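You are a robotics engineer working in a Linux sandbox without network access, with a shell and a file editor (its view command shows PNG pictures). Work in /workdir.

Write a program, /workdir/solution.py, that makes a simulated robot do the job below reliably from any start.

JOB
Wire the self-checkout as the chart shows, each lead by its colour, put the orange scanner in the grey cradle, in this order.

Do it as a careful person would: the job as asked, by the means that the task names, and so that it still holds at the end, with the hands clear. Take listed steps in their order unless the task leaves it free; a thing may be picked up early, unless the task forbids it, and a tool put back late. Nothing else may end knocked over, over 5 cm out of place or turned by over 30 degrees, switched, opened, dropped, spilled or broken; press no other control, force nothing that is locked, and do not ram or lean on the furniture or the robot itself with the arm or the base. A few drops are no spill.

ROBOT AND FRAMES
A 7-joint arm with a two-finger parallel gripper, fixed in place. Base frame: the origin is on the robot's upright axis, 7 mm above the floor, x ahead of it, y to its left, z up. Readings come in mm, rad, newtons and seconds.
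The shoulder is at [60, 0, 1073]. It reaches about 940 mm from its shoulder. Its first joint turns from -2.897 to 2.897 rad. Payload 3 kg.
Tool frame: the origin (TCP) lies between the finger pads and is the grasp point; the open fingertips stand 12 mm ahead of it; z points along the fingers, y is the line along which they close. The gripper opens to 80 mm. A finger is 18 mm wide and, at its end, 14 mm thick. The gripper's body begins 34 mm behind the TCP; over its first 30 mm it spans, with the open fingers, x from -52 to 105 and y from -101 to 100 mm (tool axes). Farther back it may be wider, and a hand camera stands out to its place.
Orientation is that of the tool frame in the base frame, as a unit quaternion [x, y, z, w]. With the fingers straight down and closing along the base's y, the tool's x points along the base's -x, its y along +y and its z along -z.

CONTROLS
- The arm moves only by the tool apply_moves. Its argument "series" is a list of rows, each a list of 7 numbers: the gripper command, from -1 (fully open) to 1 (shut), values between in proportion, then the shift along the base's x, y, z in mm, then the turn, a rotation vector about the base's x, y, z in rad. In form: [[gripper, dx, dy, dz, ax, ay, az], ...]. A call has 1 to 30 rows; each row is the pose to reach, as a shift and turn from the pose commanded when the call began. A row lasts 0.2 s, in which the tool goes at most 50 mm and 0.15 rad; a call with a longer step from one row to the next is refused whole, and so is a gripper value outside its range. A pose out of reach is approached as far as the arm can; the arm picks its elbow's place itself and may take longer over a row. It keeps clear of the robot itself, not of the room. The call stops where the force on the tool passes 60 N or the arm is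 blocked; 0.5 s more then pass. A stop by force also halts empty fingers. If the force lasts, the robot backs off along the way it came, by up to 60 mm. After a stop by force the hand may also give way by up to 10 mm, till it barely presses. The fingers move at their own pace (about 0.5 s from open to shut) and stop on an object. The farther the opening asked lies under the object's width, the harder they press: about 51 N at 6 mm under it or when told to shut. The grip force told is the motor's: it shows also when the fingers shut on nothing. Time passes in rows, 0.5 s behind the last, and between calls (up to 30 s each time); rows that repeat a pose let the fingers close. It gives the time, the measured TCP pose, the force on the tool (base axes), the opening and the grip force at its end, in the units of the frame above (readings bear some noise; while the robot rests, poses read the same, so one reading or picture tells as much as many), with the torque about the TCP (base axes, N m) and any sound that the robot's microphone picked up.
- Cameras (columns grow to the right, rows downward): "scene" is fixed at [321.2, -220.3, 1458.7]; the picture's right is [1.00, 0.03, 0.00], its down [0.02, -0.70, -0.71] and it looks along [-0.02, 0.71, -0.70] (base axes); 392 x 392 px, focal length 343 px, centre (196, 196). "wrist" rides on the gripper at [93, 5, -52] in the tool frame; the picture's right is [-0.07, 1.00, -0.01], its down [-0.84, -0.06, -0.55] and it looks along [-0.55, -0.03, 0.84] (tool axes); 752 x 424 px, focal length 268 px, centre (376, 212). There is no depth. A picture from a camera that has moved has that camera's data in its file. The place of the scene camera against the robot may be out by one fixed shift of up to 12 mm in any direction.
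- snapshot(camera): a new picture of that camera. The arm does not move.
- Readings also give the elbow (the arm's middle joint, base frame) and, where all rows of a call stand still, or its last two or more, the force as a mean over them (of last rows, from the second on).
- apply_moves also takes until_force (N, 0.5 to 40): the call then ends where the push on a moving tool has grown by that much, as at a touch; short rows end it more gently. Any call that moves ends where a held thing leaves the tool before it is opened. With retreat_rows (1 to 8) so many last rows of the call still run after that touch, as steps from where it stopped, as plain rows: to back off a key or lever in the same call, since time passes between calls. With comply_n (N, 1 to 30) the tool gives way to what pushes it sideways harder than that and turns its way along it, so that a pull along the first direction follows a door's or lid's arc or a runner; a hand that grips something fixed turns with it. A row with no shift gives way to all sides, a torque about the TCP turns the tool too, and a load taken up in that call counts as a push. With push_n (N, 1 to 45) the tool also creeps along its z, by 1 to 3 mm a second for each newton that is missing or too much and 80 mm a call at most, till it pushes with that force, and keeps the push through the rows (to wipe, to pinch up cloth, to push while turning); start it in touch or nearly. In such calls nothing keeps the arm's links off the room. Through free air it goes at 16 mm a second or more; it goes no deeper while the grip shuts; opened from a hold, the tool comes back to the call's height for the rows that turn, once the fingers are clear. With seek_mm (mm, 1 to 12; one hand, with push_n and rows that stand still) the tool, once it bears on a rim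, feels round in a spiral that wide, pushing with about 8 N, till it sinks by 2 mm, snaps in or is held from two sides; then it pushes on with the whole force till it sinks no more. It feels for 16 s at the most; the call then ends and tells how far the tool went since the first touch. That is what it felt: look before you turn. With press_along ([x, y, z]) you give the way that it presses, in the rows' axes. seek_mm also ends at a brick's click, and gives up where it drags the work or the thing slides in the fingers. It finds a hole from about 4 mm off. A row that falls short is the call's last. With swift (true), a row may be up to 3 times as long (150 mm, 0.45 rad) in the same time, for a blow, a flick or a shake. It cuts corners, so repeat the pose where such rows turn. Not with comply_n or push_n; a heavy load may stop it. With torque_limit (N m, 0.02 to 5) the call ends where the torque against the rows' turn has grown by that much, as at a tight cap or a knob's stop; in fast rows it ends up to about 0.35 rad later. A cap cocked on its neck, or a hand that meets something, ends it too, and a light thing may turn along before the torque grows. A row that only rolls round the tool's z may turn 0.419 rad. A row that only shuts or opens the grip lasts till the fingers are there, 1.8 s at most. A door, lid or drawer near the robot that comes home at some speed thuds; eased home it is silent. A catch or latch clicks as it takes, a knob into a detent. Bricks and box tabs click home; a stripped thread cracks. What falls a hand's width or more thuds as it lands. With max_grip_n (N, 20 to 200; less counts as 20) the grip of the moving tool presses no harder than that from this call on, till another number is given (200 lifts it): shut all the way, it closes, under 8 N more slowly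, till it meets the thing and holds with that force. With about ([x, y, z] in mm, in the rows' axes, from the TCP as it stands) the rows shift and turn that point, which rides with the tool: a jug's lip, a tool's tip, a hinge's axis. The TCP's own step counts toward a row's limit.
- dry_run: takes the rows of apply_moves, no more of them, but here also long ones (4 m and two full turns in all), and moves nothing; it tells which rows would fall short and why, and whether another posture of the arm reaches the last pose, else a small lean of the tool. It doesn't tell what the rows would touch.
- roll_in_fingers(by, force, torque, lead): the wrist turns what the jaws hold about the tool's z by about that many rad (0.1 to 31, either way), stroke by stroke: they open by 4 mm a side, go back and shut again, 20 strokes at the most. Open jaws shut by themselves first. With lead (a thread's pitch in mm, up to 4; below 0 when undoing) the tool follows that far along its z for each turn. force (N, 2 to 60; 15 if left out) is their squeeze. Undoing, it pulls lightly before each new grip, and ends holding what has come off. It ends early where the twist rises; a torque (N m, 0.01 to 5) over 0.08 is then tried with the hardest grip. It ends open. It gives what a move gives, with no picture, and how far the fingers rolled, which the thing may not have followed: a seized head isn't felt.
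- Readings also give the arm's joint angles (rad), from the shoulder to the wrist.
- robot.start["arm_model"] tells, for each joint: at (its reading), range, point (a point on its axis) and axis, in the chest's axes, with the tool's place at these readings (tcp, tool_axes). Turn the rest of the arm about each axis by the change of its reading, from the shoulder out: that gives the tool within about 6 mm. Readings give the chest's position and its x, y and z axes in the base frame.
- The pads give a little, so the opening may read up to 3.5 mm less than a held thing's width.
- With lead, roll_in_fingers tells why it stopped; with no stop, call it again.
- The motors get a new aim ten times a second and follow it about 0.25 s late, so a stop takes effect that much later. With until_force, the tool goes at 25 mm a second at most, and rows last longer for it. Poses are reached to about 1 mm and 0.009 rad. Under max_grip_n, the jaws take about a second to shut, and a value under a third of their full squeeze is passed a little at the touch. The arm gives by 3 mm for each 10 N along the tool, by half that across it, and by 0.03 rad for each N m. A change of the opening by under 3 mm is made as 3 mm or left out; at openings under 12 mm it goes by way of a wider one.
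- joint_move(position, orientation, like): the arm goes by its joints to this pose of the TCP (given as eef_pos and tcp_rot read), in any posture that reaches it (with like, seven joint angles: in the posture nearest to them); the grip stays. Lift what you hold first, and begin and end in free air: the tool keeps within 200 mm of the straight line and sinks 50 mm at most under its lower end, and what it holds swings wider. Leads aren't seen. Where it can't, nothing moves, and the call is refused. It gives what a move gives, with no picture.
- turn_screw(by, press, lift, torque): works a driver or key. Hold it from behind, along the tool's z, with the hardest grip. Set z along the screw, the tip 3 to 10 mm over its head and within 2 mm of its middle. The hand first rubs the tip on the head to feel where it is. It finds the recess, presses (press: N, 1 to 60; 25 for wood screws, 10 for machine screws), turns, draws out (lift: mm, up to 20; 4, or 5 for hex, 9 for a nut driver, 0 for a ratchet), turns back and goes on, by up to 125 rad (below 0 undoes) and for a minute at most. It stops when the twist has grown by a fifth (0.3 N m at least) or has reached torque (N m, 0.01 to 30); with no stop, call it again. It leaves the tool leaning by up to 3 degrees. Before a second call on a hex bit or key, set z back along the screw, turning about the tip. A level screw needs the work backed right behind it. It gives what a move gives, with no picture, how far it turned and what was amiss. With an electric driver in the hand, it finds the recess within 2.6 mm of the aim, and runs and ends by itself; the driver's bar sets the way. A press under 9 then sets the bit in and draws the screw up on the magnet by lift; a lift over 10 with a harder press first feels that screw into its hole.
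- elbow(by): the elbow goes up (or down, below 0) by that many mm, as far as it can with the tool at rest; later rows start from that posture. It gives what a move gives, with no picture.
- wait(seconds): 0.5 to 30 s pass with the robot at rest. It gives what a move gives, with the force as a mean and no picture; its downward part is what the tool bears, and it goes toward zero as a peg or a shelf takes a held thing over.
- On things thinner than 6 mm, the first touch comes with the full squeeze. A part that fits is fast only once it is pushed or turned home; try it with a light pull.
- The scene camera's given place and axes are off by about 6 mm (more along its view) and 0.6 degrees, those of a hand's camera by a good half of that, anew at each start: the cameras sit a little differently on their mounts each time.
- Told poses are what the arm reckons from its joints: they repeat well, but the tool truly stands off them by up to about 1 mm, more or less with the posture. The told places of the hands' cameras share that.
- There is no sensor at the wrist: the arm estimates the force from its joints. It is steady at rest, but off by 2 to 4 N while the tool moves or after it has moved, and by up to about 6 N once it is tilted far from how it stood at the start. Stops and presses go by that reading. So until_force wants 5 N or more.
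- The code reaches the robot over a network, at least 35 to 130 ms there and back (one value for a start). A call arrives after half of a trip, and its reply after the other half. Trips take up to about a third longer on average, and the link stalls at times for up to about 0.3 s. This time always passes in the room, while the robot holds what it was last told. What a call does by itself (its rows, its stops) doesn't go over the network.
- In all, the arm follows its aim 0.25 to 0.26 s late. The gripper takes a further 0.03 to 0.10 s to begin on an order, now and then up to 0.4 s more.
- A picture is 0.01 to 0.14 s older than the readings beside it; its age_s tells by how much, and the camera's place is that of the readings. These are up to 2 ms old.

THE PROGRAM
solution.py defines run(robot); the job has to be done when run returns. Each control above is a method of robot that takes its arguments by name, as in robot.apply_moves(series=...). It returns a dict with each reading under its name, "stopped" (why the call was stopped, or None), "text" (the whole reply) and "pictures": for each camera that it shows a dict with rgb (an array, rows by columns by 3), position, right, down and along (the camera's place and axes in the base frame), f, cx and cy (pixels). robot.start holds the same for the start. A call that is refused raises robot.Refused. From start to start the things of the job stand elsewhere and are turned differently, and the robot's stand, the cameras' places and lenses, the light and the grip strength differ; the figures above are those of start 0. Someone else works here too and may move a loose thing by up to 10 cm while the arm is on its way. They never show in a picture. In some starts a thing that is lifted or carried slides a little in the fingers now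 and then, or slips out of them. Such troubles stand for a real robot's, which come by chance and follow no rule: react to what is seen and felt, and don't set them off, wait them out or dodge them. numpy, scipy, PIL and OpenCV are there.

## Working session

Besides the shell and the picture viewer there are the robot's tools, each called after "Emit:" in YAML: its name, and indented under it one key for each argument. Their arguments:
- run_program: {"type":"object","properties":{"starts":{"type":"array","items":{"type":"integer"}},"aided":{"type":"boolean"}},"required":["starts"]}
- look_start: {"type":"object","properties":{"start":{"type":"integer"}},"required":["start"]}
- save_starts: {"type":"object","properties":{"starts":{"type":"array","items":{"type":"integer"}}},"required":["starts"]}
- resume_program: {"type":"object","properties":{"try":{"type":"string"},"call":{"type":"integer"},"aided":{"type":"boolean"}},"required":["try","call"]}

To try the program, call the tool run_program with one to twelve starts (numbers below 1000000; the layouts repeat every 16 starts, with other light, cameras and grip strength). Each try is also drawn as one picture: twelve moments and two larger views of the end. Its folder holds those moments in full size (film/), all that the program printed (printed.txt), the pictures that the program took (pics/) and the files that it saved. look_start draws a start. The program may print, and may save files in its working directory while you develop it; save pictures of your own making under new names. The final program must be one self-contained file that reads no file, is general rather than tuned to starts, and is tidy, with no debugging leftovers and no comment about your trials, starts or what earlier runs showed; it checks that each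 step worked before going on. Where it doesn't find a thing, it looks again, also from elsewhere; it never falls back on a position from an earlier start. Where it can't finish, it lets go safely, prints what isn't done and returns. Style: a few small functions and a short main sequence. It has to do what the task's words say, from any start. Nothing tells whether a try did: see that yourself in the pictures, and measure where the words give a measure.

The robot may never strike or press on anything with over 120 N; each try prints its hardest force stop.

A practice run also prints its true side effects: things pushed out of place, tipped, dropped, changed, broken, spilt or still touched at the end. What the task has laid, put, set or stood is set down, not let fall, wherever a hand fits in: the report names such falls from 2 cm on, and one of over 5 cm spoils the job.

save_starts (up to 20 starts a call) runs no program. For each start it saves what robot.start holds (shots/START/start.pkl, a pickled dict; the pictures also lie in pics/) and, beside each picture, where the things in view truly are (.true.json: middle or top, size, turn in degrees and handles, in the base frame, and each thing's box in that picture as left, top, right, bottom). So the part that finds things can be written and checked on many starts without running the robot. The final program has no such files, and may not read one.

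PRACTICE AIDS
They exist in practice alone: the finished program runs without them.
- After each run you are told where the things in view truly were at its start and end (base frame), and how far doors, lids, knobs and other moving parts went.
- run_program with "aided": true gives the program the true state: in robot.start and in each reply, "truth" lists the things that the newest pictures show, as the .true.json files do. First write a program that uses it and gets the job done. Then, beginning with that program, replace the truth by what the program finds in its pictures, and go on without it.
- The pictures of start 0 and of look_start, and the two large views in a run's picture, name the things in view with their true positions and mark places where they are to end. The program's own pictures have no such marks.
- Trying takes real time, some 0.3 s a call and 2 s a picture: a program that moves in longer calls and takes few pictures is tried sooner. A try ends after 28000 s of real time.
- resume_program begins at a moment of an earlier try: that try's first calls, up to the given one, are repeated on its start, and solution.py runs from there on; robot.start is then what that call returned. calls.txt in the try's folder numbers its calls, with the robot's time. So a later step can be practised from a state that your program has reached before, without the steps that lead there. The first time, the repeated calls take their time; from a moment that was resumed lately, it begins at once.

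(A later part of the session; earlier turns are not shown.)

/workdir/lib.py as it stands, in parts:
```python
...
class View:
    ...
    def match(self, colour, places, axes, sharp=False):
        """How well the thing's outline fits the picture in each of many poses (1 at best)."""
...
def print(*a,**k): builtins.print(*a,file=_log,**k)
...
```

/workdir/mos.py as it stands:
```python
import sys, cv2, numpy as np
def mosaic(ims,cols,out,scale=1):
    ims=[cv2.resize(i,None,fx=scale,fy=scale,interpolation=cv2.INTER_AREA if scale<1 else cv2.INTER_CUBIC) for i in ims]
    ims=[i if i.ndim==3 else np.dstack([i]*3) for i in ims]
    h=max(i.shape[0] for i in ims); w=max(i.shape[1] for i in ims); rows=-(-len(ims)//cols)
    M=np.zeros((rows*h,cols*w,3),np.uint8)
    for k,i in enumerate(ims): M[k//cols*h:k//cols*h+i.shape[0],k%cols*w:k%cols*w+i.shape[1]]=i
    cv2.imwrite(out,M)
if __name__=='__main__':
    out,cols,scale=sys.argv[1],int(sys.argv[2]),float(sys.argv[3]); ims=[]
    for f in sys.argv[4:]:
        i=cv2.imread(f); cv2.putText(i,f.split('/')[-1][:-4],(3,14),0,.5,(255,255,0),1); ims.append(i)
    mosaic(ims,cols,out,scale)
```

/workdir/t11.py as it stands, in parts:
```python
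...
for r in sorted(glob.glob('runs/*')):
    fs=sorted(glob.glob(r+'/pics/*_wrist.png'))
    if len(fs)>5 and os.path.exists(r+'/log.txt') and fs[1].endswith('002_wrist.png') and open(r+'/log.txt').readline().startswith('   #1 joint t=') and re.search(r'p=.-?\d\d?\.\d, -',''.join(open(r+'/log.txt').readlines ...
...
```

```bash
cd /workdir && ls -d src_v* && grep -n "def shoves\|def plan_shove" src_v*/f_plan.py; ls runs | wc -l; grep -l "def plan_shove(scene, colour\|def shoves(scene, colour" runs/*/solution.py | sed 's/_start.*//' | uniq | tr '\n' ' '; echo; for d in runs/086_* runs/087_*; do echo "== $d"; grep -h -E "^(NEXT|DRAG|SHIFT|FETCH|Trying|CAUGHT|LIFT)" $d/log.txt | cut -c1-90 | awk '/^DRAG|^SHIFT|^Trying|^CAUGHT|^FETCH/{if(prev!="")print "   " prev; prev=""; print} /^NEXT/{prev=$0}'; done 2>&1 | head -150
```

```text
src_v1
src_v2
src_v3
src_v4
src_v5
src_v6
src_v1/f_plan.py:90:def shoves(scene, colour, thing):
src_v1/f_plan.py:112:def plan_shove(scene, colour, thing, chance):
src_v2/f_plan.py:142:def shoves(scene, scanner):
src_v2/f_plan.py:159:def plan_shove(scene, scanner):
src_v3/f_plan.py:146:def shoves(scene, scanner):
src_v3/f_plan.py:163:def plan_shove(scene, scanner):
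src_v4/f_plan.py:150:def shoves(scene, scanner):
src_v4/f_plan.py:167:def plan_shove(scene, scanner):
src_v5/f_plan.py:161:def shoves(scene, scanner):
src_v5/f_plan.py:178:def plan_shove(scene, scanner):
src_v6/f_plan.py:163:def shoves(scene, scanner):
src_v6/f_plan.py:182:def plan_shove(scene, scanner):
196
runs/012 
== runs/086_start129
DRAG green 0 slack 227 [-415. -166.] [-175.  -38.] tilt 0
   NEXT yellow [-167.01  -19.38    6.  ] 33 reader t 168.3
DRAG yellow 24 slack 362 [-299.  -80.] [  44. -164.] tilt 28
   NEXT green [-364.3  -200.56    6.  ] -29 card terminal t 562.5
SHIFT [-255. -169.    6.] 45.0
== runs/086_start130
Trying again: the carrying was stopped in row 28: the held thing left the tool; the comman
DRAG green 0 slack 228 [-251. -246.] [-339.   40.] tilt 0
   NEXT yellow [-105.88 -129.57    6.  ] -6 port 2 t 150.8
DRAG yellow 36 slack 250 [-370.  -63.] [ -44. -164.] tilt 0
   NEXT yellow [-189.92 -144.04    6.  ] 35 reader t 198.4
DRAG yellow 6 slack 450 [-238. -180.] [104. -60.] tilt 0
   NEXT green [-217.7  -218.83    6.  ] -6 card terminal t 551.6
Trying again: a move ended early (stopped in row 7: the force on the tool changed by as mu
   NEXT green [-190.02 -167.64    6.  ] 16 card terminal t 591.9
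Trying again: a move ended early (stopped in row 10: the force on the tool changed by as m
== runs/086_start131
DRAG green 4 slack 251 [-366. -272.] [-224.   66.] tilt 0
   NEXT yellow [-122.08  -85.27    6.  ] -17 port 2 t 191.0
DRAG yellow 23 slack 377 [-252.  -76.] [ -31. -116.] tilt 28
Trying again: the fingers did not shut on the cable alone
   NEXT yellow [-125.52  -80.25    6.  ] -18 port 2 t 226.3
DRAG yellow 26 slack 353 [-276.  -86.] [  -0. -120.] tilt 0
   NEXT yellow [-189.5  -80.4    6. ] 20 port 2 t 267.3
DRAG yellow 4 slack 466 [-231.  -95.] [ -0. -80.] tilt 0
   NEXT blue [132.39 -65.82   7.  ] 175 port 5 t 471.2
DRAG blue 7 slack 441 [198. -80.] [ 85. -85.] tilt 28
== runs/086_start134
DRAG green 0 slack 228 [-230. -240.] [-360.   36.] tilt 0
   NEXT yellow [-182.77  -72.77    6.  ] 10 reader t 223.1
DRAG yellow 11 slack 450 [-243.  -85.] [-21. -77.] tilt 28
   NEXT yellow [-138.53 -123.14    6.  ] 33 reader t 261.9
DRAG yellow 2 slack 474 [-201. -118.] [147. -85.] tilt 0
   NEXT blue [148.95 -63.27   7.  ] 88 port 5 t 583.8
Trying again: the fingers did not shut squarely on the blue thing
== runs/086_start137
DRAG green 0 slack 227 [-294. -226.] [-296.   20.] tilt 0
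   NEXT yellow [-165.09  -78.11    6.  ] -22 port 2 t 277.4
DRAG yellow 22 slack 345 [-321.  -97.] [ -31. -116.] tilt 28
   NEXT green [-359.86 -159.9     6.  ] -12 card terminal t 590.5
DRAG green 8 slack 465 [-398. -123.] [  85. -147.] tilt 0
== runs/086_start140
DRAG green 0 slack 227 [-388. -287.] [-202.   81.] tilt 15
   NEXT yellow [-102.26  -44.81    6.  ] -38 port 2 t 149.9
DRAG yellow 42 slack 208 [-367.  -49.] [ -60. -222.] tilt 15
   NEXT blue [155.79 -18.29   7.  ] 166 port 5 t 420.2
DRAG blue 31 slack 282 [377. -70.] [  44. -164.] tilt 15
== runs/086_start141
DRAG green 1 slack 235 [-355. -284.] [-205.   78.] tilt 28
Trying again: the fingers did not shut on the cable alone
DRAG green 4 slack 251 [-367. -270.] [-160.   64.] tilt 28
Trying again: the fingers did not shut on the cable alone
DRAG green 25 slack 387 [-214. -284.] [-257.   78.] tilt 0
   NEXT yellow [-176.02 -143.79    6.  ] 14 reader t 207.9
SHIFT [-195. -201.    6.] 0.0
   NEXT blue [ 87.78 -39.12   7.  ] 122 port 5 t 480.4
DRAG blue 2 slack 475 [106. -69.] [ 85. -85.] tilt 15
== runs/086_start144
DRAG green 0 slack 227 [-350. -123.] [-240.  -81.] tilt 15
   NEXT blue [100.6  -64.94   7.  ] -144 port 5 t 396.8
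DRAG blue 40 slack 224 [365. -22.] [  -0. -230.] tilt 15
   NEXT blue [138.97 -91.67   7.  ] 152 port 5 t 442.9
Trying again: the arm was stopped on its way
== runs/087_start148
DRAG green 0 slack 227 [-450. -262.] [-140.   56.] tilt 0
   NEXT yellow [-108.8  -124.31    6.  ] 15 port 2 t 147.3
DRAG yellow 2 slack 474 [-143. -133.] [-21. -77.] tilt 0
   NEXT yellow [-129.68  -92.7     6.  ] -8 port 2 t 238.6
DRAG yellow 9 slack 465 [-175.  -87.] [-40. -69.] tilt 0
== runs/087_start149
DRAG green 0 slack 227 [-400. -186.] [-190.  -20.] tilt 0
   NEXT yellow [-179.4   -74.02    6.  ] 9 reader t 134.2
DRAG yellow 9 slack 466 [-222.  -81.] [-40. -69.] tilt 0
   NEXT yellow [-173.97 -150.82    6.  ] 12 reader t 183.1
DRAG yellow 2 slack 474 [-225. -127.] [ 120. -120.] tilt 0
   NEXT red [  89.4  -222.49    6.  ] 156 printer t 324.3
SHIFT [  15. -186.    6.] 0.0
   NEXT blue [ 45.96 -74.3    7.  ] -177 port 5 t 497.6
DRAG blue 29 slack 297 [254. -80.] [  85. -147.] tilt 15
   NEXT blue [ 101.08 -113.      7.  ] 68 router t 583.6
Trying again: the fingers did not shut squarely on the blue thing
== runs/087_start151
DRAG green 0 slack 226 [-398. -261.] [-155.   57.] tilt 0
DRAG green 3 slack 242 [-544. -222.] [-46.  18.] tilt 15
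   NEXT blue [177.58 -20.52   7.  ] 177 port 5 t 438.6
DRAG blue 23 slack 337 [338. -69.] [  -0. -170.] tilt 15
   NEXT green [-351.1  -146.23    6.  ] -8 card terminal t 566.0
DRAG green 2 slack 473 [-387. -142.] [  60. -104.] tilt 0
== runs/087_start152
DRAG green 1 slack 218 [-467. -184.] [-43. -22.] tilt 28
Trying again: the fingers did not shut on the cable alone
DRAG green 4 slack 250 [-446. -162.] [-44. -44.] tilt 15
DRAG green 2 slack 210 [-508. -232.] [-42.  26.] tilt 28
Trying again: the fingers did not shut on the cable alone
   NEXT yellow [-250.25  -71.91    6.  ] -5 reader t 180.1
DRAG yellow 11 slack 417 [-336.  -90.] [-21. -77.] tilt 28
Trying again: the fingers did not shut on the cable alone
   NEXT yellow [-250.52  -70.97    6.  ] -1 reader t 207.3
DRAG yellow 13 slack 441 [-316.  -80.] [-21. -77.] tilt 15
   NEXT yellow [-290.33  -95.95    6.  ] 12 port 2 t 278.4
DRAG yellow 5 slack 458 [-341. -108.] [ -0. -80.] tilt 0
   NEXT blue [124.13 -50.52   7.  ] -127 port 5 t 496.6
DRAG blue 36 slack 248 [358. -49.] [  44. -164.] tilt 15
   NEXT green [ -56.56 -181.28    6.  ] -170 port 4 t 709.5
Trying again: the fingers did not shut squarely on the orange thing
== runs/087_start154
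DRAG green 13 slack 314 [-388. -284.] [-114.   78.] tilt 15
DRAG green 0 slack 226 [-531. -276.] [-59.  70.] tilt 28
   NEXT yellow [-117.91  -68.98    6.  ] -12 port 2 t 171.8
DRAG yellow 41 slack 217 [-390.  -45.] [ -44. -164.] tilt 28
   NEXT red [  77.11 -235.79    6.  ] -166 printer t 302.9
DRAG red 2 slack 474 [ 116. -191.] [-21.  77.] tilt 0
   NEXT blue [128.32 -21.2    7.  ] 180 port 5 t 513.7
DRAG blue 32 slack 313 [321. -51.] [  44. -164.] tilt 15
== runs/087_start155
DRAG green 0 slack 227 [-349. -126.] [-241.  -80.] tilt 0
   NEXT yellow [-57.92 -44.94   6.  ] 41 port 2 t 149.7
DRAG yellow 9 slack 467 [-93. -71.] [  60. -104.] tilt 28
   NEXT blue [ 35.7  -45.14   7.  ] -141 port 5 t 409.5
DRAG blue 37 slack 240 [281. -55.] [  44. -164.] tilt 15
   NEXT blue [107.54 -71.64   7.  ] 173 port 5 t 448.8
DRAG blue 8 slack 434 [179. -94.] [ -85. -147.] tilt 15
== runs/087_start158
DRAG green 0 slack 227 [-351. -227.] [-239.   21.] tilt 0
   NEXT yellow [-112.64  -19.96    6.  ] 3 port 2 t 146.0
DRAG yellow 9 slack 466 [-226.  -76.] [ -0. -80.] tilt 28
   NEXT yellow [-114.92  -20.1     6.  ] 8 port 2 t 186.5
DRAG yellow 40 slack 226 [-391.  -55.] [  -0. -170.] tilt 15
   NEXT green [-204.06 -234.09    6.  ] 20 card terminal t 587.7
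Trying again: a move ended early (stopped in row 6: the force on the tool changed by as mu
== runs/087_start159
DRAG green 0 slack 226 [-407. -138.] [-166.  -68.] tilt 0
   NEXT blue [214.45 -42.94   7.  ] -145 router t 451.4
DRAG blue 24 slack 328 [377. -33.] [ -60. -222.] tilt 15
   NEXT green [ -40.13 -166.13    6.  ] -166 port 4 t 686.1
Trying again: the orange thing is no longer where it was seen
```

```bash
cd /workdir && cat src/dev_log.py; cat st; cat runs/088_start2005/printed.txt
```

```text
import time, pickle
np.set_printoptions(precision=2, suppress=True, linewidth=160)
import builtins
_log=open('log.txt','w',buffering=1)
def print(*a,**k): builtins.print(*a,file=_log,**k)
import os
RES=eval(open('/workdir/resume.txt').read()) if os.path.exists('/workdir/resume.txt') else None
if RES: RES['cal']=pickle.load(open('/workdir/runs/'+RES['run']+'/cal.pkl','rb'))
def dev_resume(arm):
    if not RES: return
    fp,fR,cp,cR,S,table,hues,edge=RES['cal'][:8]; st=RES['cal'][8]
    arm.mount=Pose(st['eef_pos'],Rotation.from_quat(st['tcp_rot']).as_matrix()).inv()@arm.told_camera(st['pictures']['wrist'])
    arm.frame=Pose(fp,fR); arm.camera_fix=Pose(cp,cR); arm.opening=0 if arm.reading['grip_force']>10 else arm.width
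    b=Bench.__new__(Bench); b.arm=arm; b.sockets=S; b.edge=edge; b.touched=[]; b.scanner_in=False; b.side=1
    b.wiring=dict(zip([s for s in SOCKETS if s!='port 3'],'red yellow red yellow green blue green blue'.split()))
    b.plugged={SOCKETS[int(k)]:b.wiring[SOCKETS[int(k)]] for k in RES['in']}
    b.housings=[(Pose([S[name][0],(front+back)/2,0]),np.array([half,(back-front)/2,top])) for name,half,front,back,top in HOUSINGS]
    b.palette=Palette.__new__(Palette); b.palette.table=table; b.palette.hues=hues
    pickle.dump(RES['cal'],open('cal.pkl','wb'))
    for k,c in enumerate(RES.get('steps',[])):
        try: step(b,c,k) if c in undone(b) else 0
        except Trouble as t: print('Trying again:',t); free_hand(b)
    exec(RES.get('code',''),{**globals(),"b":b,"arm":arm}); b.look_down(0,-220,330); dev_end(b,b.wiring,b.scanner_in)
    return True
class Logged:
    def __init__(s, robot):
        s.r=robot; s.start={**(RES['cal'][8] if RES else {}),**{k:v for k,v in robot.start.items() if not RES or k!='pictures'}}; s.Refused=robot.Refused; s.n=0; s.truth=robot.start.get('truth'); s.quiet=False
    def __getattr__(s, name):
        def call(**kw):
            t0=time.time()
            try: r=getattr(s.r,name)(**kw)
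            except s.r.Refused as e:
                print('   REFUSED',name,e,kw if name!='apply_moves' else ''); raise
            s.n+=1
            if r.get('truth'): s.truth=r['truth']
            if name in('snapshot',): print(f'   #{s.n} snap {kw["camera"]} {r.get("taken")}')
            elif name=='dry_run': print(r['text'])
            else:
                known=('t:','eef_pos','tcp_rot','force:','ft_torque','grip_','joint','elbow','chest','mean force')
                extra=[l for l in r['text'].split('\n') if not l.startswith(known)]
                print(f'   #{s.n} {name[:5]} t={r["t"]} ({time.time()-t0:.1f}) p={np.round(s.arm.frame.inv()(r["eef_pos"]),1).tolist()} F={np.round(r["force"]@s.arm.frame.R,1).tolist()} r={np.round(rotvec(s.arm.frame.R.T@Rotation.from_quat(r["tcp_rot"]).as_matrix()@s.arm.aim.R.T@s.arm.frame.R)/DEG,1).tolist() if RES else ""} w={r["grip_width"]}/{r["grip_force"]}',{k:v for k,v in kw.items() if k not in("series","position","orientation","like","press_along")},len(kw.get('series',[])),*extra)
            return r
        return call
def dev_true(arm,colour):
    out=[]
    for t in arm.robot.truth or []:
        if t['name'] in (colour+' plug',colour+' scanner'):
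            y=(t['yaw']+90)*DEG-heading(arm.frame.R[:,0]); R=turn(y*Z)
            out.append((Pose(arm.frame.inv()(t['centre'])+{'blue':-1.5,'orange':0}.get(colour,.5)*R[:,0],R),t))
    return out
def dev_truth(arm,tag,colour,pose,score):
    T=dev_true(arm,colour); s=f'  ~{tag} {colour} at {pose.p.round(1).tolist()} pitch {np.arcsin(pose.R[2,0])/DEG:.1f} score {score:.2f}'
    if T:
        p,t=min(T,key=lambda a:norm(a[0].p-pose.p)); s+=f" true-off {pose.inv()(p.p).round(1).tolist()} dyaw {wrap(heading(p.R[:,0])-heading(pose.R[:,0]))/DEG:.0f} tilt {t['tilt']} h {t['foot_top_z'][1]-t['foot_top_z'][0]:.0f}"
    print(s)
def dev_scene(scene):
    print('  scene',*[f"{c[0]}({t.p[0]:.0f},{t.p[1]:.0f},{heading(t.R[:,0])/DEG:.0f}/{t.score*100:.0f})" for c in HUES for t in scene.things[c]])
_kept=[]
def dev_keep(arm,view,tag,colour,expected):
    _kept.append((tag,arm.robot.n,colour,arm.pose.p,arm.pose.R,expected.p,expected.R,[(a.p,a.R,t) for a,t in dev_true(arm,colour)])); pickle.dump(_kept,open('kept.pkl','wb'))
def dev_cal(bench):
    arm=bench.arm; pickle.dump((arm.frame.p,arm.frame.R,arm.camera_fix.p,arm.camera_fix.R,bench.sockets,bench.palette.table,bench.palette.hues,bench.edge,dict(arm.robot.start)),open('cal.pkl','wb'))
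def dev_end(bench,wiring,done):
    arm=bench.arm; Scene(bench)
    for k,c in wiring.items(): dev_truth(arm,'END '+k,c,bench.seat(k),0)
    dev_truth(arm,'END cradle',SCANNER,bench.cradled(),0)
    print('RESULT',len(bench.plugged),done,arm.reading['t']); builtins.print('RESULT',len(bench.plugged),done)
#!/bin/bash
for r in "$@"; do echo -n "${r#*start}: "; grep -E "^(WIDTH|SHIFT|DRAG|SHOVE|FETCH|PUSH|RESULT|HOLD|ROCK|HOOKED|UNHOOK|CAUGHT|FLAT|FAST|LIFT|Trying)|thud|pop|passed its limit" $r/log.txt | awk '{ if($1=="WIDTH") printf "W%d ", $2/10+0.5; else if($1=="PUSH") printf "%s ", ($NF=="1"?"+":"-"); else if($1=="ROCK") printf "R%s ", ($NF=="1"?"+":"-"); else if($1=="RESULT") printf "=%s %s", $2,$3; else if($1=="HOLD") printf "%s", substr($2,1,1); else if($1=="DRAG") printf "D%s ", substr($2,1,1); else if($1=="FLAT") printf "fl "; else if($1=="FAST") printf "fast:%s ", $2; else if($1=="SHIFT") printf "sh "; else if($1=="Trying") printf "!(%s %s) ", $(NF-1), $NF; else if($1 ~ /^#/) printf "<%s%s%s%s> ", $1, ($0~/thud/?" thud":""), ($0~/pop/?" pop":""), ($0~/passed/?" STOP":""); else printf "%s ", substr($1,1,1)}'; echo; done
Trying again: the carrying was stopped in row 10: the force on the tool changed by as much as was asked; the commanded pose now lies on the row's line, as far along as the tool got
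Trying again: the fingers came down on something
Trying again: the fingers came down on something
Trying again: the fingers came down on something
Trying again: the fingers came down on something
Trying again: the fingers came down on something
Trying again: the fingers did not shut squarely on the blue thing
Trying again: the fingers did not shut squarely on the blue thing
Plugged in: yellow at reader, yellow at port 2, red at printer, red at port 1, blue at port 5, blue at router, green at card terminal, green at port 4
```

```bash
cd /workdir && python3 -c "
import mos,glob,cv2
fs=sorted(glob.glob('runs/088_start2005/film/*.png'))
ims=[cv2.imread(f)[:,120:520] for f in fs]
print([f.split('/')[-1] for f in fs])
mos.mosaic(ims,4,'v/a.png',1.1)
"; sed -n 88,135p src_v1/f_plan.py; ls runs/012* | head; grep -n "stop" runs/088_start2005/calls.txt | head -3; ls runs/088_start2005/pics | grep png | tr '\n' ' ' | sed 's/_wrist.png//g'
```

```text
['00_0s.png', '01_39s.png', '02_93s.png', '03_134s.png', '04_200s.png', '05_279s.png', '06_350s.png', '07_504s.png', '08_693s.png', '09_855s.png', '10_1003s.png', '11_1160s.png']


def shoves(scene, colour, thing):
    """Yields cost, point of contact, outward normal there and the shift, for ways to push the thing into the open."""
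    length, width, _ = HALF[colour]
    middle = 0 if colour == SCANNER else -8
    contacts = [(0.3 * abs(along - middle), [along, side * width, 0], side * Y)
                for side in (-1, 1) for along in (middle, -0.9 * length, -0.5 * length, 0.5 * length, 0.9 * length)]
    contacts += [(10, [end * (length + TIP[colour]), 0, 0], end * X) for end in ((1, -1) if colour == SCANNER else (1,))]
    clutter, boxes = scene.clutter(colour, thing), scene.obstacles(thing)
    body = thing(lattice(np.linspace(-length, length, 7), (3 - width, 0, width - 3), [0]))
    room = thing(lattice(np.linspace(-length, length + 15, 12), np.linspace(-width - 25, width + 25, 18), [0]))
    for (cost, contact, normal), veer, far in product(contacts, (0, -18, 18, -35, 35), (25, 45, 70, 100)):
        shift = turn(veer * DEG * Z) @ thing.R @ -normal * far
        if normal[0] and veer and far > 1.6 * length:
            continue
        y = thing(contact)[1] + shift[1]
        swept = np.vstack([body + part * shift for part in (0.25, 0.5, 0.75, 1, 1.25)])
        cost += max(y + 115, scene.bench.edge + 70 - y, 0) + 200 * (y < scene.bench.edge + 25 and shift[1] < 0)
        cost += 0.1 * far + 0.2 * abs(veer) + 300 * scene.cover(clutter, room + shift)
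        cost += 35 * sum((abs(pose.inv()(swept)) < half).all(1).any() for pose, half in boxes)
        yield cost, thing(contact), thing.R @ normal, shift


def plan_shove(scene, colour, thing, chance):
    """Where the shut fingers begin and end a push that frees the thing."""
    arm, boxes, top = scene.bench.arm, scene.obstacles(thing), 2 * HALF[colour][2]
    yaws = [heading(thing.R[:, 0]) + quarter * 90 * DEG for quarter in (1, 3, 0, 2)] + [90 * DEG, -90 * DEG]
    for cost, contact, normal, shift in sorted(shoves(scene, colour, thing), key=lambda way: way[0] + chance.uniform(0, 10)):
        for tilt, yaw in product((0, 15, 25, 35), yaws):
            R = hand(yaw, tilt * DEG)
            tips = fingers(0) @ R.T
            height = (8 if colour == SCANNER else 1.5) - tips[:, 2].min()
            standoff = 2.5 - (tips[tips[:, 2] + height < top] @ normal).min()
            start = Pose([*(contact + standoff * normal)[:2], height], R)
            ends = start, start.shifted(shift)
            if (max(abs(arm.bearing_and_roll(end)[1]) for end in ends) < 158 * DEG and fits(way_down(start), 0, boxes)
                    and fits([start.shifted(part * shift) for part in (0.3, 0.6, 1)], 0, scene.bench.housings)
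                    and all(arm.posture(end.shifted(up * Z)) is not None for end in ends for up in (0, 85))):
                print("SHOVE", colour, round(cost), thing.inv()(contact), shift, "yaw", round(yaw / DEG), "tilt", tilt)  # DEV
                return ends
    raise Trouble(f"there is no room for the hand at the {colour} thing")


runs/012_start34:
cal.pkl
calls.txt
film
film.png
held.pkl
log.txt
pics
printed.txt
solution.py
000_scene.png 000 002 004 007 009 011 014 016 018 021 023 025 028 030 031 042 045 047 050 053 062 071 087 089 091 094 096 100 108 122 124 126 138 141 144 147 162 164 166 169 177 193 195 197 201 214 216 220 233 247 250 253 262 275 277 280 292 294 296 298 300 308 310 312 314 317 324 326 328 330 333 340 342 344 346 349 356 358 360 362 364 372 374 376 378 380 391 393 395 398 416 418 420 423 441 443 445 448 456 469 471 473 484 486 488 490 501 503 505 508 515 529 531 534 546 559 561 564 572 586 589 592 594 596 599 608 615 617 
```

View /workdir/v/a.png

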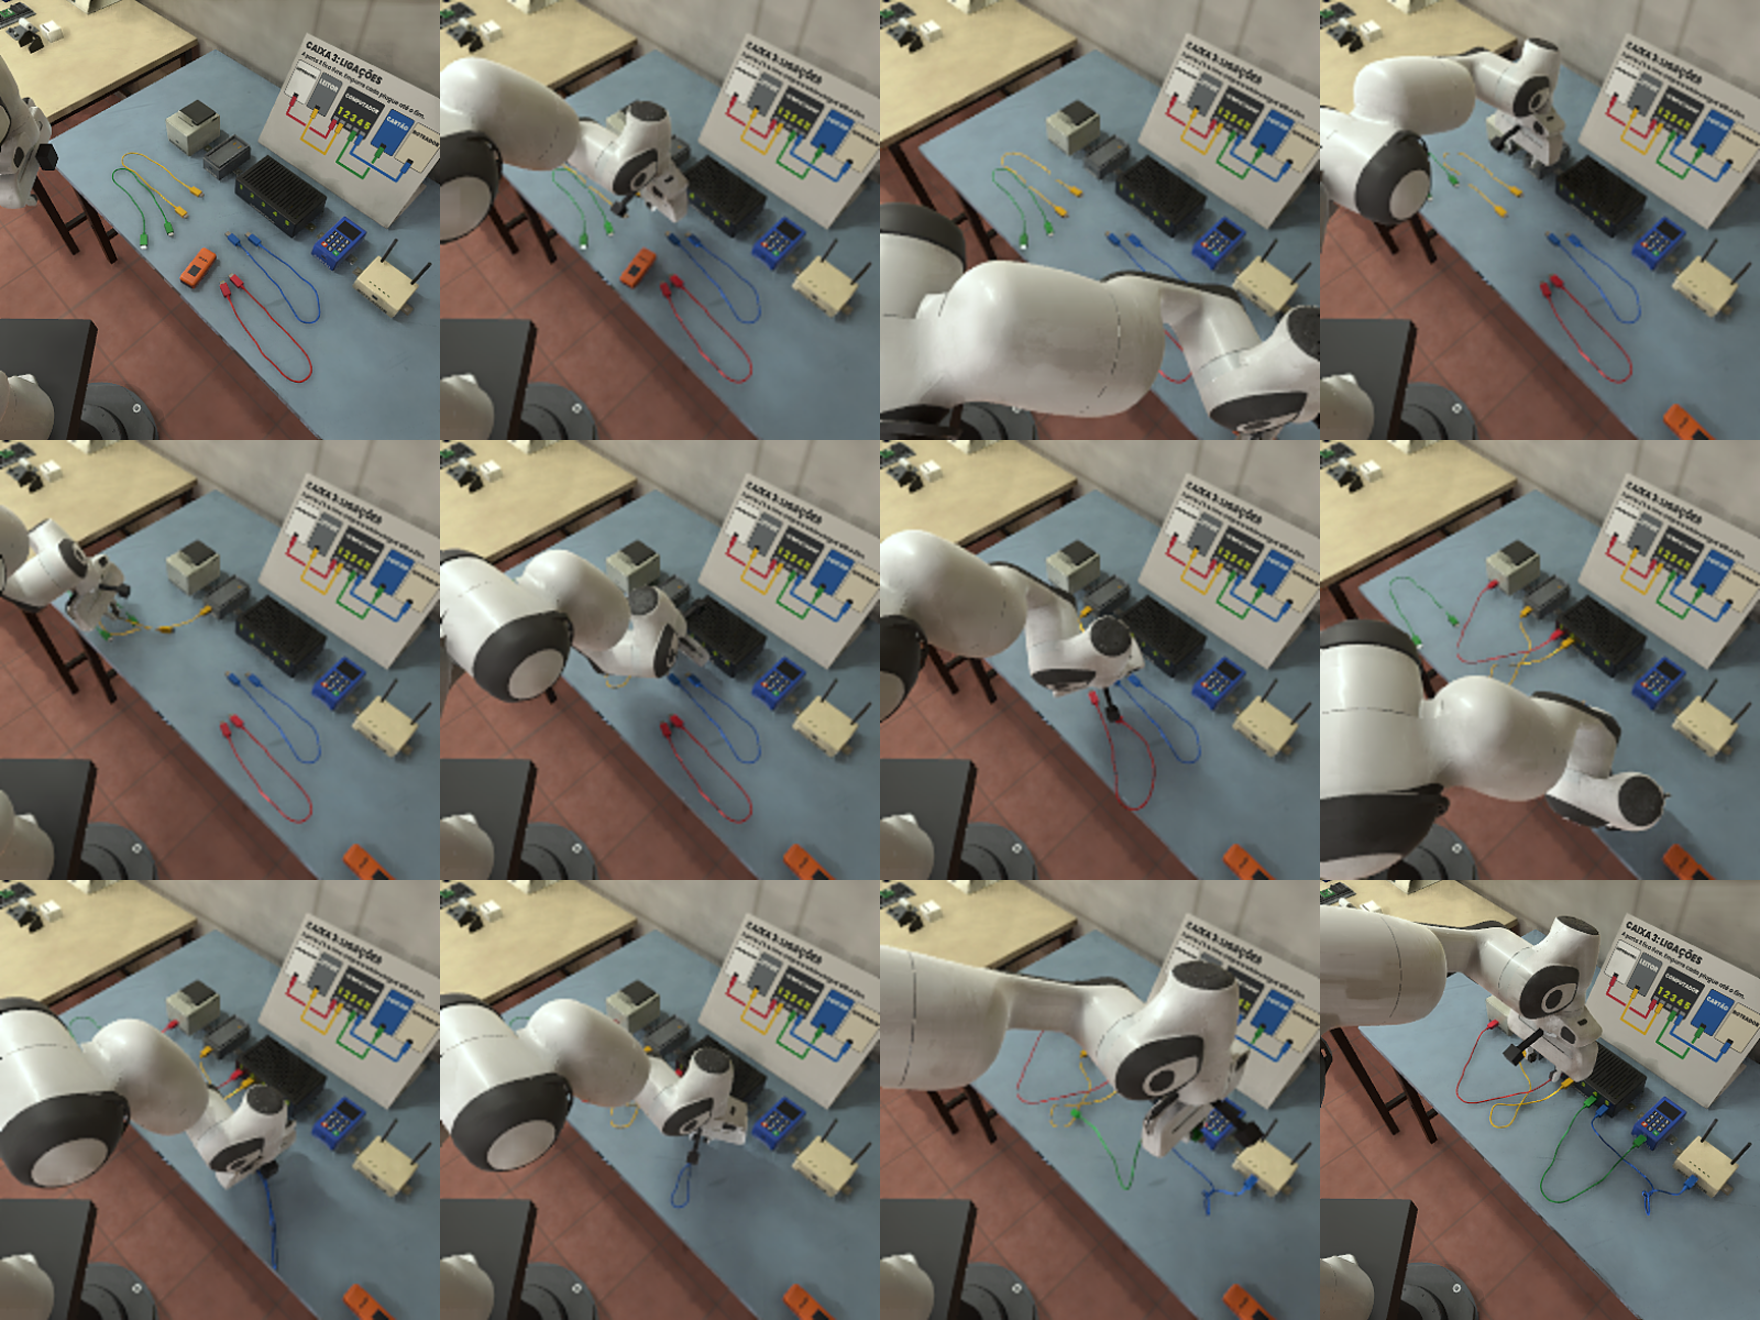

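```bash
cd /workdir && python3 -c "
import mos,glob,cv2
ims=[cv2.imread('runs/088_start2005/pics/%03d_wrist.png'%n) for n in (122,141,162,166,177,193,214,247,275,292,531,589)]
mos.mosaic(ims,3,'v/a.png',0.8)
"
```

```text
(no output)
```

View /workdir/v/a.png

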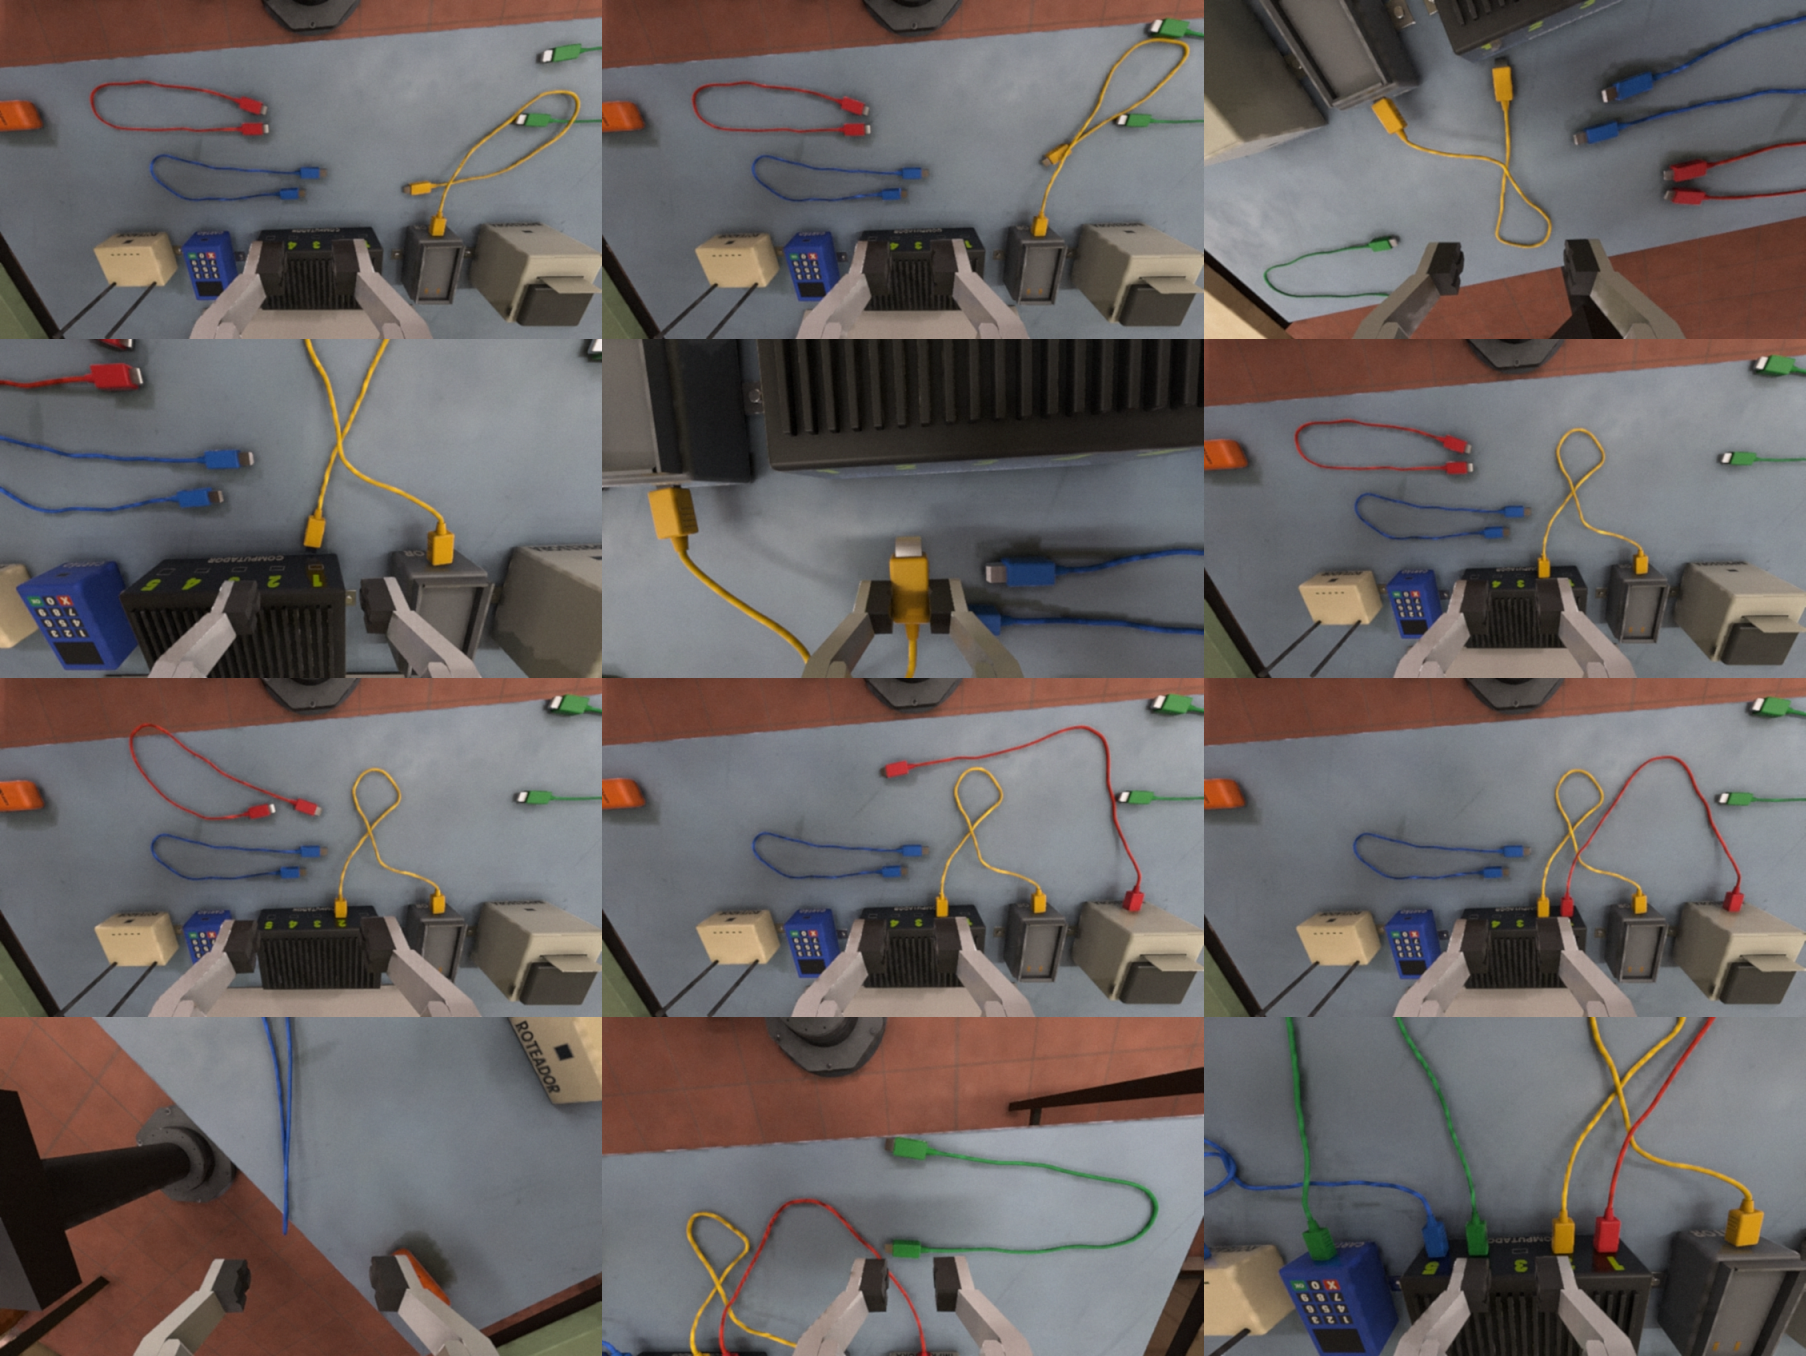

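```bash
cd /workdir && cat src/b_arm.py; grep -n -A8 "^def hand" src/a_base.py
```

```text
# ---------------------------------------------------------------- the arm

class Picture:
    """A picture of the hand camera with the camera's pose."""

    def __init__(self, data, pose):
        self.rgb, self.f, self.pose = data["rgb"], data["f"], pose
        self.centre = np.array([data["cx"], data["cy"]]) - 0.5

    def pixels(self, points, pose=None):
        seen = (pose or self.pose).inv()(points)
        return seen[..., :2] / np.maximum(seen[..., 2:], 1) * self.f + self.centre

    def on_level(self, pixels, z):
        """Where the pixels' rays meet the level plane at height z."""
        flat = (np.asarray(pixels) - self.centre) / self.f
        rays = np.concatenate([flat, np.ones_like(flat[..., :1])], -1) @ self.pose.R.T
        return self.pose.p + rays * (z - self.pose.p[2]) / rays[..., 2:]

    def sample(self, image, grid, outside=0):
        """The image's values at a 2-D grid of points in space."""
        at = self.pixels(grid).astype(np.float32)
        return cv2.remap(image, at[..., 0], at[..., 1], cv2.INTER_LINEAR, borderValue=outside)


class Arm:
    """The robot, moved and read in a frame of choice (at first its base frame)."""

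    def __init__(self, robot):
        self.robot, self.reading = robot, robot.start
        self.model = {key: np.array(value) for key, value in robot.start["arm_model"].items()}
        self.chest = Pose(robot.start["chest position"], np.transpose(robot.start["chest axes"]))
        self.frame, self.camera_fix, self.opening, self.heard = Pose(), Pose(), 80, Counter()
        self.aim = self.pose
        self.mount = self.pose.inv() @ self.told_camera(robot.start["pictures"]["wrist"])

    @property
    def pose(self):
        R = Rotation.from_quat(self.reading["tcp_rot"]).as_matrix()
        return self.frame.inv() @ Pose(self.reading["eef_pos"], R)

    @property
    def commanded(self):
        return self.frame.inv() @ self.aim

    @property
    def force(self):
        return self.reading["force"] @ self.frame.R

    @property
    def width(self):
        return self.reading["grip_width"]

    @property
    def shoulder(self):
        return self.frame.inv()(self.chest(self.model["point"][0]))

    def told_camera(self, data):
        axes = np.column_stack([data["right"], data["down"], data["along"]])
        return self.frame.inv() @ Pose(data["position"], turn(rotvec(axes)))

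    def look(self):
        data = self.robot.snapshot(camera="wrist")["pictures"]["wrist"]
        return Picture(data, self.told_camera(data) @ self.camera_fix)

    def aimed(self, target, R, distance):
        """The tool pose with axes R whose camera looks at the target from that far."""
        return Pose(target - R @ self.mount(distance * Z), R)

    def kinematics(self, joints):
        """The tool's pose in the chest's frame, and its Jacobian."""
        link, points, axes = Pose(), [], []
        for angle, point, axis in zip(joints - self.model["at"], self.model["point"], self.model["axis"]):
            points.append(link(point))
            axes.append(link.R @ axis)
            R = turn(angle * axis)
            link = link @ Pose(point - R @ point, R)
        tool = link @ Pose(self.model["tcp"], self.model["tool_axes"].T)
        return tool, np.vstack([np.cross(axes, tool.p - points).T, np.transpose(axes)])

    def bearing_and_roll(self, pose):
        """About how far the first joint, and the last from the middle of its range, turn for the pose."""
        goal = self.chest.inv() @ self.frame @ pose
        bearing = heading(goal.p - self.model["point"][0])
        return bearing, wrap(bearing - heading(-goal.R[:, 0]) - self.model["range"][6].mean())

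    def swing(self, start, goal):
        """The turn about the vertical between two poses, the way round that the wrist can go."""
        bearing, roll = np.subtract(self.bearing_and_roll(goal), self.bearing_and_roll(start))
        return bearing - roll

    def posture(self, pose, margin=0.12):
        """Joint angles for the pose, elbow up and clear of the joints' ends, or None."""
        goal = self.chest.inv() @ self.frame @ pose
        low, high = (self.model["range"] + [margin, -margin]).T
        low[3] = 0.6
        bearing, roll = self.bearing_and_roll(pose)
        liked = np.clip([bearing, 0.6, 0, 2.1, 0, 0.4, roll + (low[6] + high[6]) / 2], low + 0.2, high - 0.2)
        weight, ease = np.repeat([1, 200], 3), np.array([0.3, 0.1, 1, 0.1, 0.5, 0.1, 0.3])

        def misfit(joints):
            tool = self.kinematics(joints)[0]
            return weight * np.r_[tool.p - goal.p, rotvec(tool.R @ goal.R.T)]

        fit = least_squares(
            lambda q: np.r_[misfit(q), ease * (q - liked)], liked,
            lambda q: np.vstack([weight[:, None] * self.kinematics(q)[1], np.diag(ease)]),
            bounds=(low, high), max_nfev=60, ftol=1e-3)
        return fit.x if norm(misfit(fit.x)) < 0.5 else None

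    def reaches(self, *poses):
        return all(self.posture(pose) is not None for pose in poses)

    def call(self, control, path, **arguments):
        """Run a control along the path and note the pose it leaves commanded; tells whether it got to the end."""
        try:
            self.reading = control(**arguments)
        except self.robot.Refused as refusal:
            raise Trouble(f"a move was refused ({refusal})")
        text = self.reading["text"]
        self.heard.update(text.partition("heard:")[2].partition("\n")[0].replace(",", " ").split())
        arrived = not self.reading["stopped"] and "out of reach" not in text
        self.aim = path[-1] if arrived else self.frame @ self.pose
        if "on the row's line" in text:
            line = [Pose(p, last.R) for first, last in pairwise(path) for p in np.linspace(first.p, last.p, 20)]
            self.aim = min(line, key=lambda pose: norm(pose.p - self.aim.p))
        return arrived

    def travel(self, pose):
        """Go through free air by the joints, into an easy posture; where they find no way, go straight."""
        joints, goal, start = self.posture(pose), self.frame @ pose, self.pose
        if joints is None:
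            raise Trouble("a pose is out of reach")
        try:
            arrived = self.call(self.robot.joint_move, [goal], position=goal.p.tolist(), like=joints.tolist(),
                                orientation=Rotation.from_matrix(goal.R).as_quat().tolist())
        except Trouble:
            arrived = self.move(Pose((start.p + pose.p) / 2, turn(self.swing(start, pose) / 2 * Z) @ start.R), pose)
        if not arrived:
            raise Trouble("the arm was stopped on its way")
        if norm(self.pose.p - pose.p) > 1.5:
            print("   OFF", self.pose.p - pose.p, rotvec(self.pose.R @ pose.R.T) / DEG)  # DEV
            self.move(pose)

    def move(self, *poses, step=40, rest=0, **options):
        """Go straight from pose to pose, by at most step a row; tells whether it ran to the end."""
        path = [self.aim]
        for pose in poses:
            last, goal = path[-1], self.frame @ pose
            shift, swing = goal.p - last.p, rotvec(goal.R @ last.R.T)
            count = int(max(norm(shift) / step, norm(swing) / 0.13)) + 1
            parts = np.arange(1, count + 1) / count
            path += [Pose(last.p + part * shift, turn(part * swing) @ last.R) for part in parts]
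        path += path[-1:] * rest
        for first in range(0, len(path) - 1, 30):
            start, *stretch = path[first:first + 31]
            rows = [[1 - self.opening / 40, *(pose.p - start.p), *rotvec(pose.R @ start.R.T)] for pose in stretch]
            if not self.call(self.robot.apply_moves, [start, *stretch], series=np.array(rows).tolist(), **options):
                return False
        return True

    def go(self, *poses, **options):
        """A move that has to run to its end."""
        if not self.move(*poses, **options):
            raise Trouble(f"a move ended early ({self.reading['stopped']})")

    def grip(self, opening, **options):
        self.opening = opening
        return self.move(self.commanded, **options)


75:def hand(yaw, tilt=0.0, lean=0.0):
76-    """Tool axes, fingers down: the camera's side faces yaw and the fingers tilt that way."""
77-    return turn(yaw * Z) @ turn(lean * X) @ turn(-tilt * Y) @ np.diag([1, -1, -1])
78-
79-
```

```bash
cd /workdir && python3 - <<'E'
import glob,re
for d in sorted(glob.glob('runs/08[67]_*')):
    L=open(d+'/log.txt').read().split('\n'); n=0; last=None
    for i,l in enumerate(L):
        m=re.match(r'\s+#(\d+)',l)
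        if m: n=int(m.group(1))
        if l.startswith('NEXT'): last=(n,l)
        if l.startswith('HOLD'): last=None
        if l.startswith('DRAG') and last:
            print(d[5:],last[0],last[1][:52],'|',l[5:]); last=None
E
```

```text
086_start129 89 NEXT yellow [-167.01  -19.38    6.  ] 33 reader t 16 | yellow 24 slack 362 [-299.  -80.] [  44. -164.] tilt 28
086_start130 84 NEXT yellow [-105.88 -129.57    6.  ] -6 port 2 t 15 | yellow 36 slack 250 [-370.  -63.] [ -44. -164.] tilt 0
086_start130 103 NEXT yellow [-189.92 -144.04    6.  ] 35 reader t 19 | yellow 6 slack 450 [-238. -180.] [104. -60.] tilt 0
086_start131 104 NEXT yellow [-122.08  -85.27    6.  ] -17 port 2 t 1 | yellow 23 slack 377 [-252.  -76.] [ -31. -116.] tilt 28
086_start131 122 NEXT yellow [-125.52  -80.25    6.  ] -18 port 2 t 2 | yellow 26 slack 353 [-276.  -86.] [  -0. -120.] tilt 0
086_start131 141 NEXT yellow [-189.5  -80.4    6. ] 20 port 2 t 267.3 | yellow 4 slack 466 [-231.  -95.] [ -0. -80.] tilt 0
086_start131 232 NEXT blue [132.39 -65.82   7.  ] 175 port 5 t 471.2 | blue 7 slack 441 [198. -80.] [ 85. -85.] tilt 28
086_start134 106 NEXT yellow [-182.77  -72.77    6.  ] 10 reader t 22 | yellow 11 slack 450 [-243.  -85.] [-21. -77.] tilt 28
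086_start134 124 NEXT yellow [-138.53 -123.14    6.  ] 33 reader t 26 | yellow 2 slack 474 [-201. -118.] [147. -85.] tilt 0
086_start137 136 NEXT yellow [-165.09  -78.11    6.  ] -22 port 2 t 2 | yellow 22 slack 345 [-321.  -97.] [ -31. -116.] tilt 28
086_start137 293 NEXT green [-359.86 -159.9     6.  ] -12 card termin | green 8 slack 465 [-398. -123.] [  85. -147.] tilt 0
086_start140 76 NEXT yellow [-102.26  -44.81    6.  ] -38 port 2 t 1 | yellow 42 slack 208 [-367.  -49.] [ -60. -222.] tilt 15
086_start140 209 NEXT blue [155.79 -18.29   7.  ] 166 port 5 t 420.2 | blue 31 slack 282 [377. -70.] [  44. -164.] tilt 15
086_start141 237 NEXT blue [ 87.78 -39.12   7.  ] 122 port 5 t 480.4 | blue 2 slack 475 [106. -69.] [ 85. -85.] tilt 15
086_start144 204 NEXT blue [100.6  -64.94   7.  ] -144 port 5 t 396.8 | blue 40 slack 224 [365. -22.] [  -0. -230.] tilt 15
087_start148 79 NEXT yellow [-108.8  -124.31    6.  ] 15 port 2 t 14 | yellow 2 slack 474 [-143. -133.] [-21. -77.] tilt 0
087_start148 125 NEXT yellow [-129.68  -92.7     6.  ] -8 port 2 t 23 | yellow 9 slack 465 [-175.  -87.] [-40. -69.] tilt 0
087_start149 77 NEXT yellow [-179.4   -74.02    6.  ] 9 reader t 134 | yellow 9 slack 466 [-222.  -81.] [-40. -69.] tilt 0
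087_start149 98 NEXT yellow [-173.97 -150.82    6.  ] 12 reader t 18 | yellow 2 slack 474 [-225. -127.] [ 120. -120.] tilt 0
087_start149 251 NEXT blue [ 45.96 -74.3    7.  ] -177 port 5 t 497.6 | blue 29 slack 297 [254. -80.] [  85. -147.] tilt 15
087_start151 225 NEXT blue [177.58 -20.52   7.  ] 177 port 5 t 438.6 | blue 23 slack 337 [338. -69.] [  -0. -170.] tilt 15
087_start151 297 NEXT green [-351.1  -146.23    6.  ] -8 card termina | green 2 slack 473 [-387. -142.] [  60. -104.] tilt 0
087_start152 95 NEXT yellow [-250.25  -71.91    6.  ] -5 reader t 18 | yellow 11 slack 417 [-336.  -90.] [-21. -77.] tilt 28
087_start152 110 NEXT yellow [-250.52  -70.97    6.  ] -1 reader t 20 | yellow 13 slack 441 [-316.  -80.] [-21. -77.] tilt 15
087_start152 150 NEXT yellow [-290.33  -95.95    6.  ] 12 port 2 t 27 | yellow 5 slack 458 [-341. -108.] [ -0. -80.] tilt 0
087_start152 245 NEXT blue [124.13 -50.52   7.  ] -127 port 5 t 496.6 | blue 36 slack 248 [358. -49.] [  44. -164.] tilt 15
087_start154 89 NEXT yellow [-117.91  -68.98    6.  ] -12 port 2 t 1 | yellow 41 slack 217 [-390.  -45.] [ -44. -164.] tilt 28
087_start154 158 NEXT red [  77.11 -235.79    6.  ] -166 printer t 30 | red 2 slack 474 [ 116. -191.] [-21.  77.] tilt 0
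087_start154 253 NEXT blue [128.32 -21.2    7.  ] 180 port 5 t 513.7 | blue 32 slack 313 [321. -51.] [  44. -164.] tilt 15
087_start155 77 NEXT yellow [-57.92 -44.94   6.  ] 41 port 2 t 149.7 | yellow 9 slack 467 [-93. -71.] [  60. -104.] tilt 28
087_start155 195 NEXT blue [ 35.7  -45.14   7.  ] -141 port 5 t 409.5 | blue 37 slack 240 [281. -55.] [  44. -164.] tilt 15
087_start155 212 NEXT blue [107.54 -71.64   7.  ] 173 port 5 t 448.8 | blue 8 slack 434 [179. -94.] [ -85. -147.] tilt 15
087_start158 78 NEXT yellow [-112.64  -19.96    6.  ] 3 port 2 t 146 | yellow 9 slack 466 [-226.  -76.] [ -0. -80.] tilt 28
087_start158 94 NEXT yellow [-114.92  -20.1     6.  ] 8 port 2 t 186 | yellow 40 slack 226 [-391.  -55.] [  -0. -170.] tilt 15
087_start159 218 NEXT blue [214.45 -42.94   7.  ] -145 router t 451.4 | blue 24 slack 328 [377. -33.] [ -60. -222.] tilt 15
```

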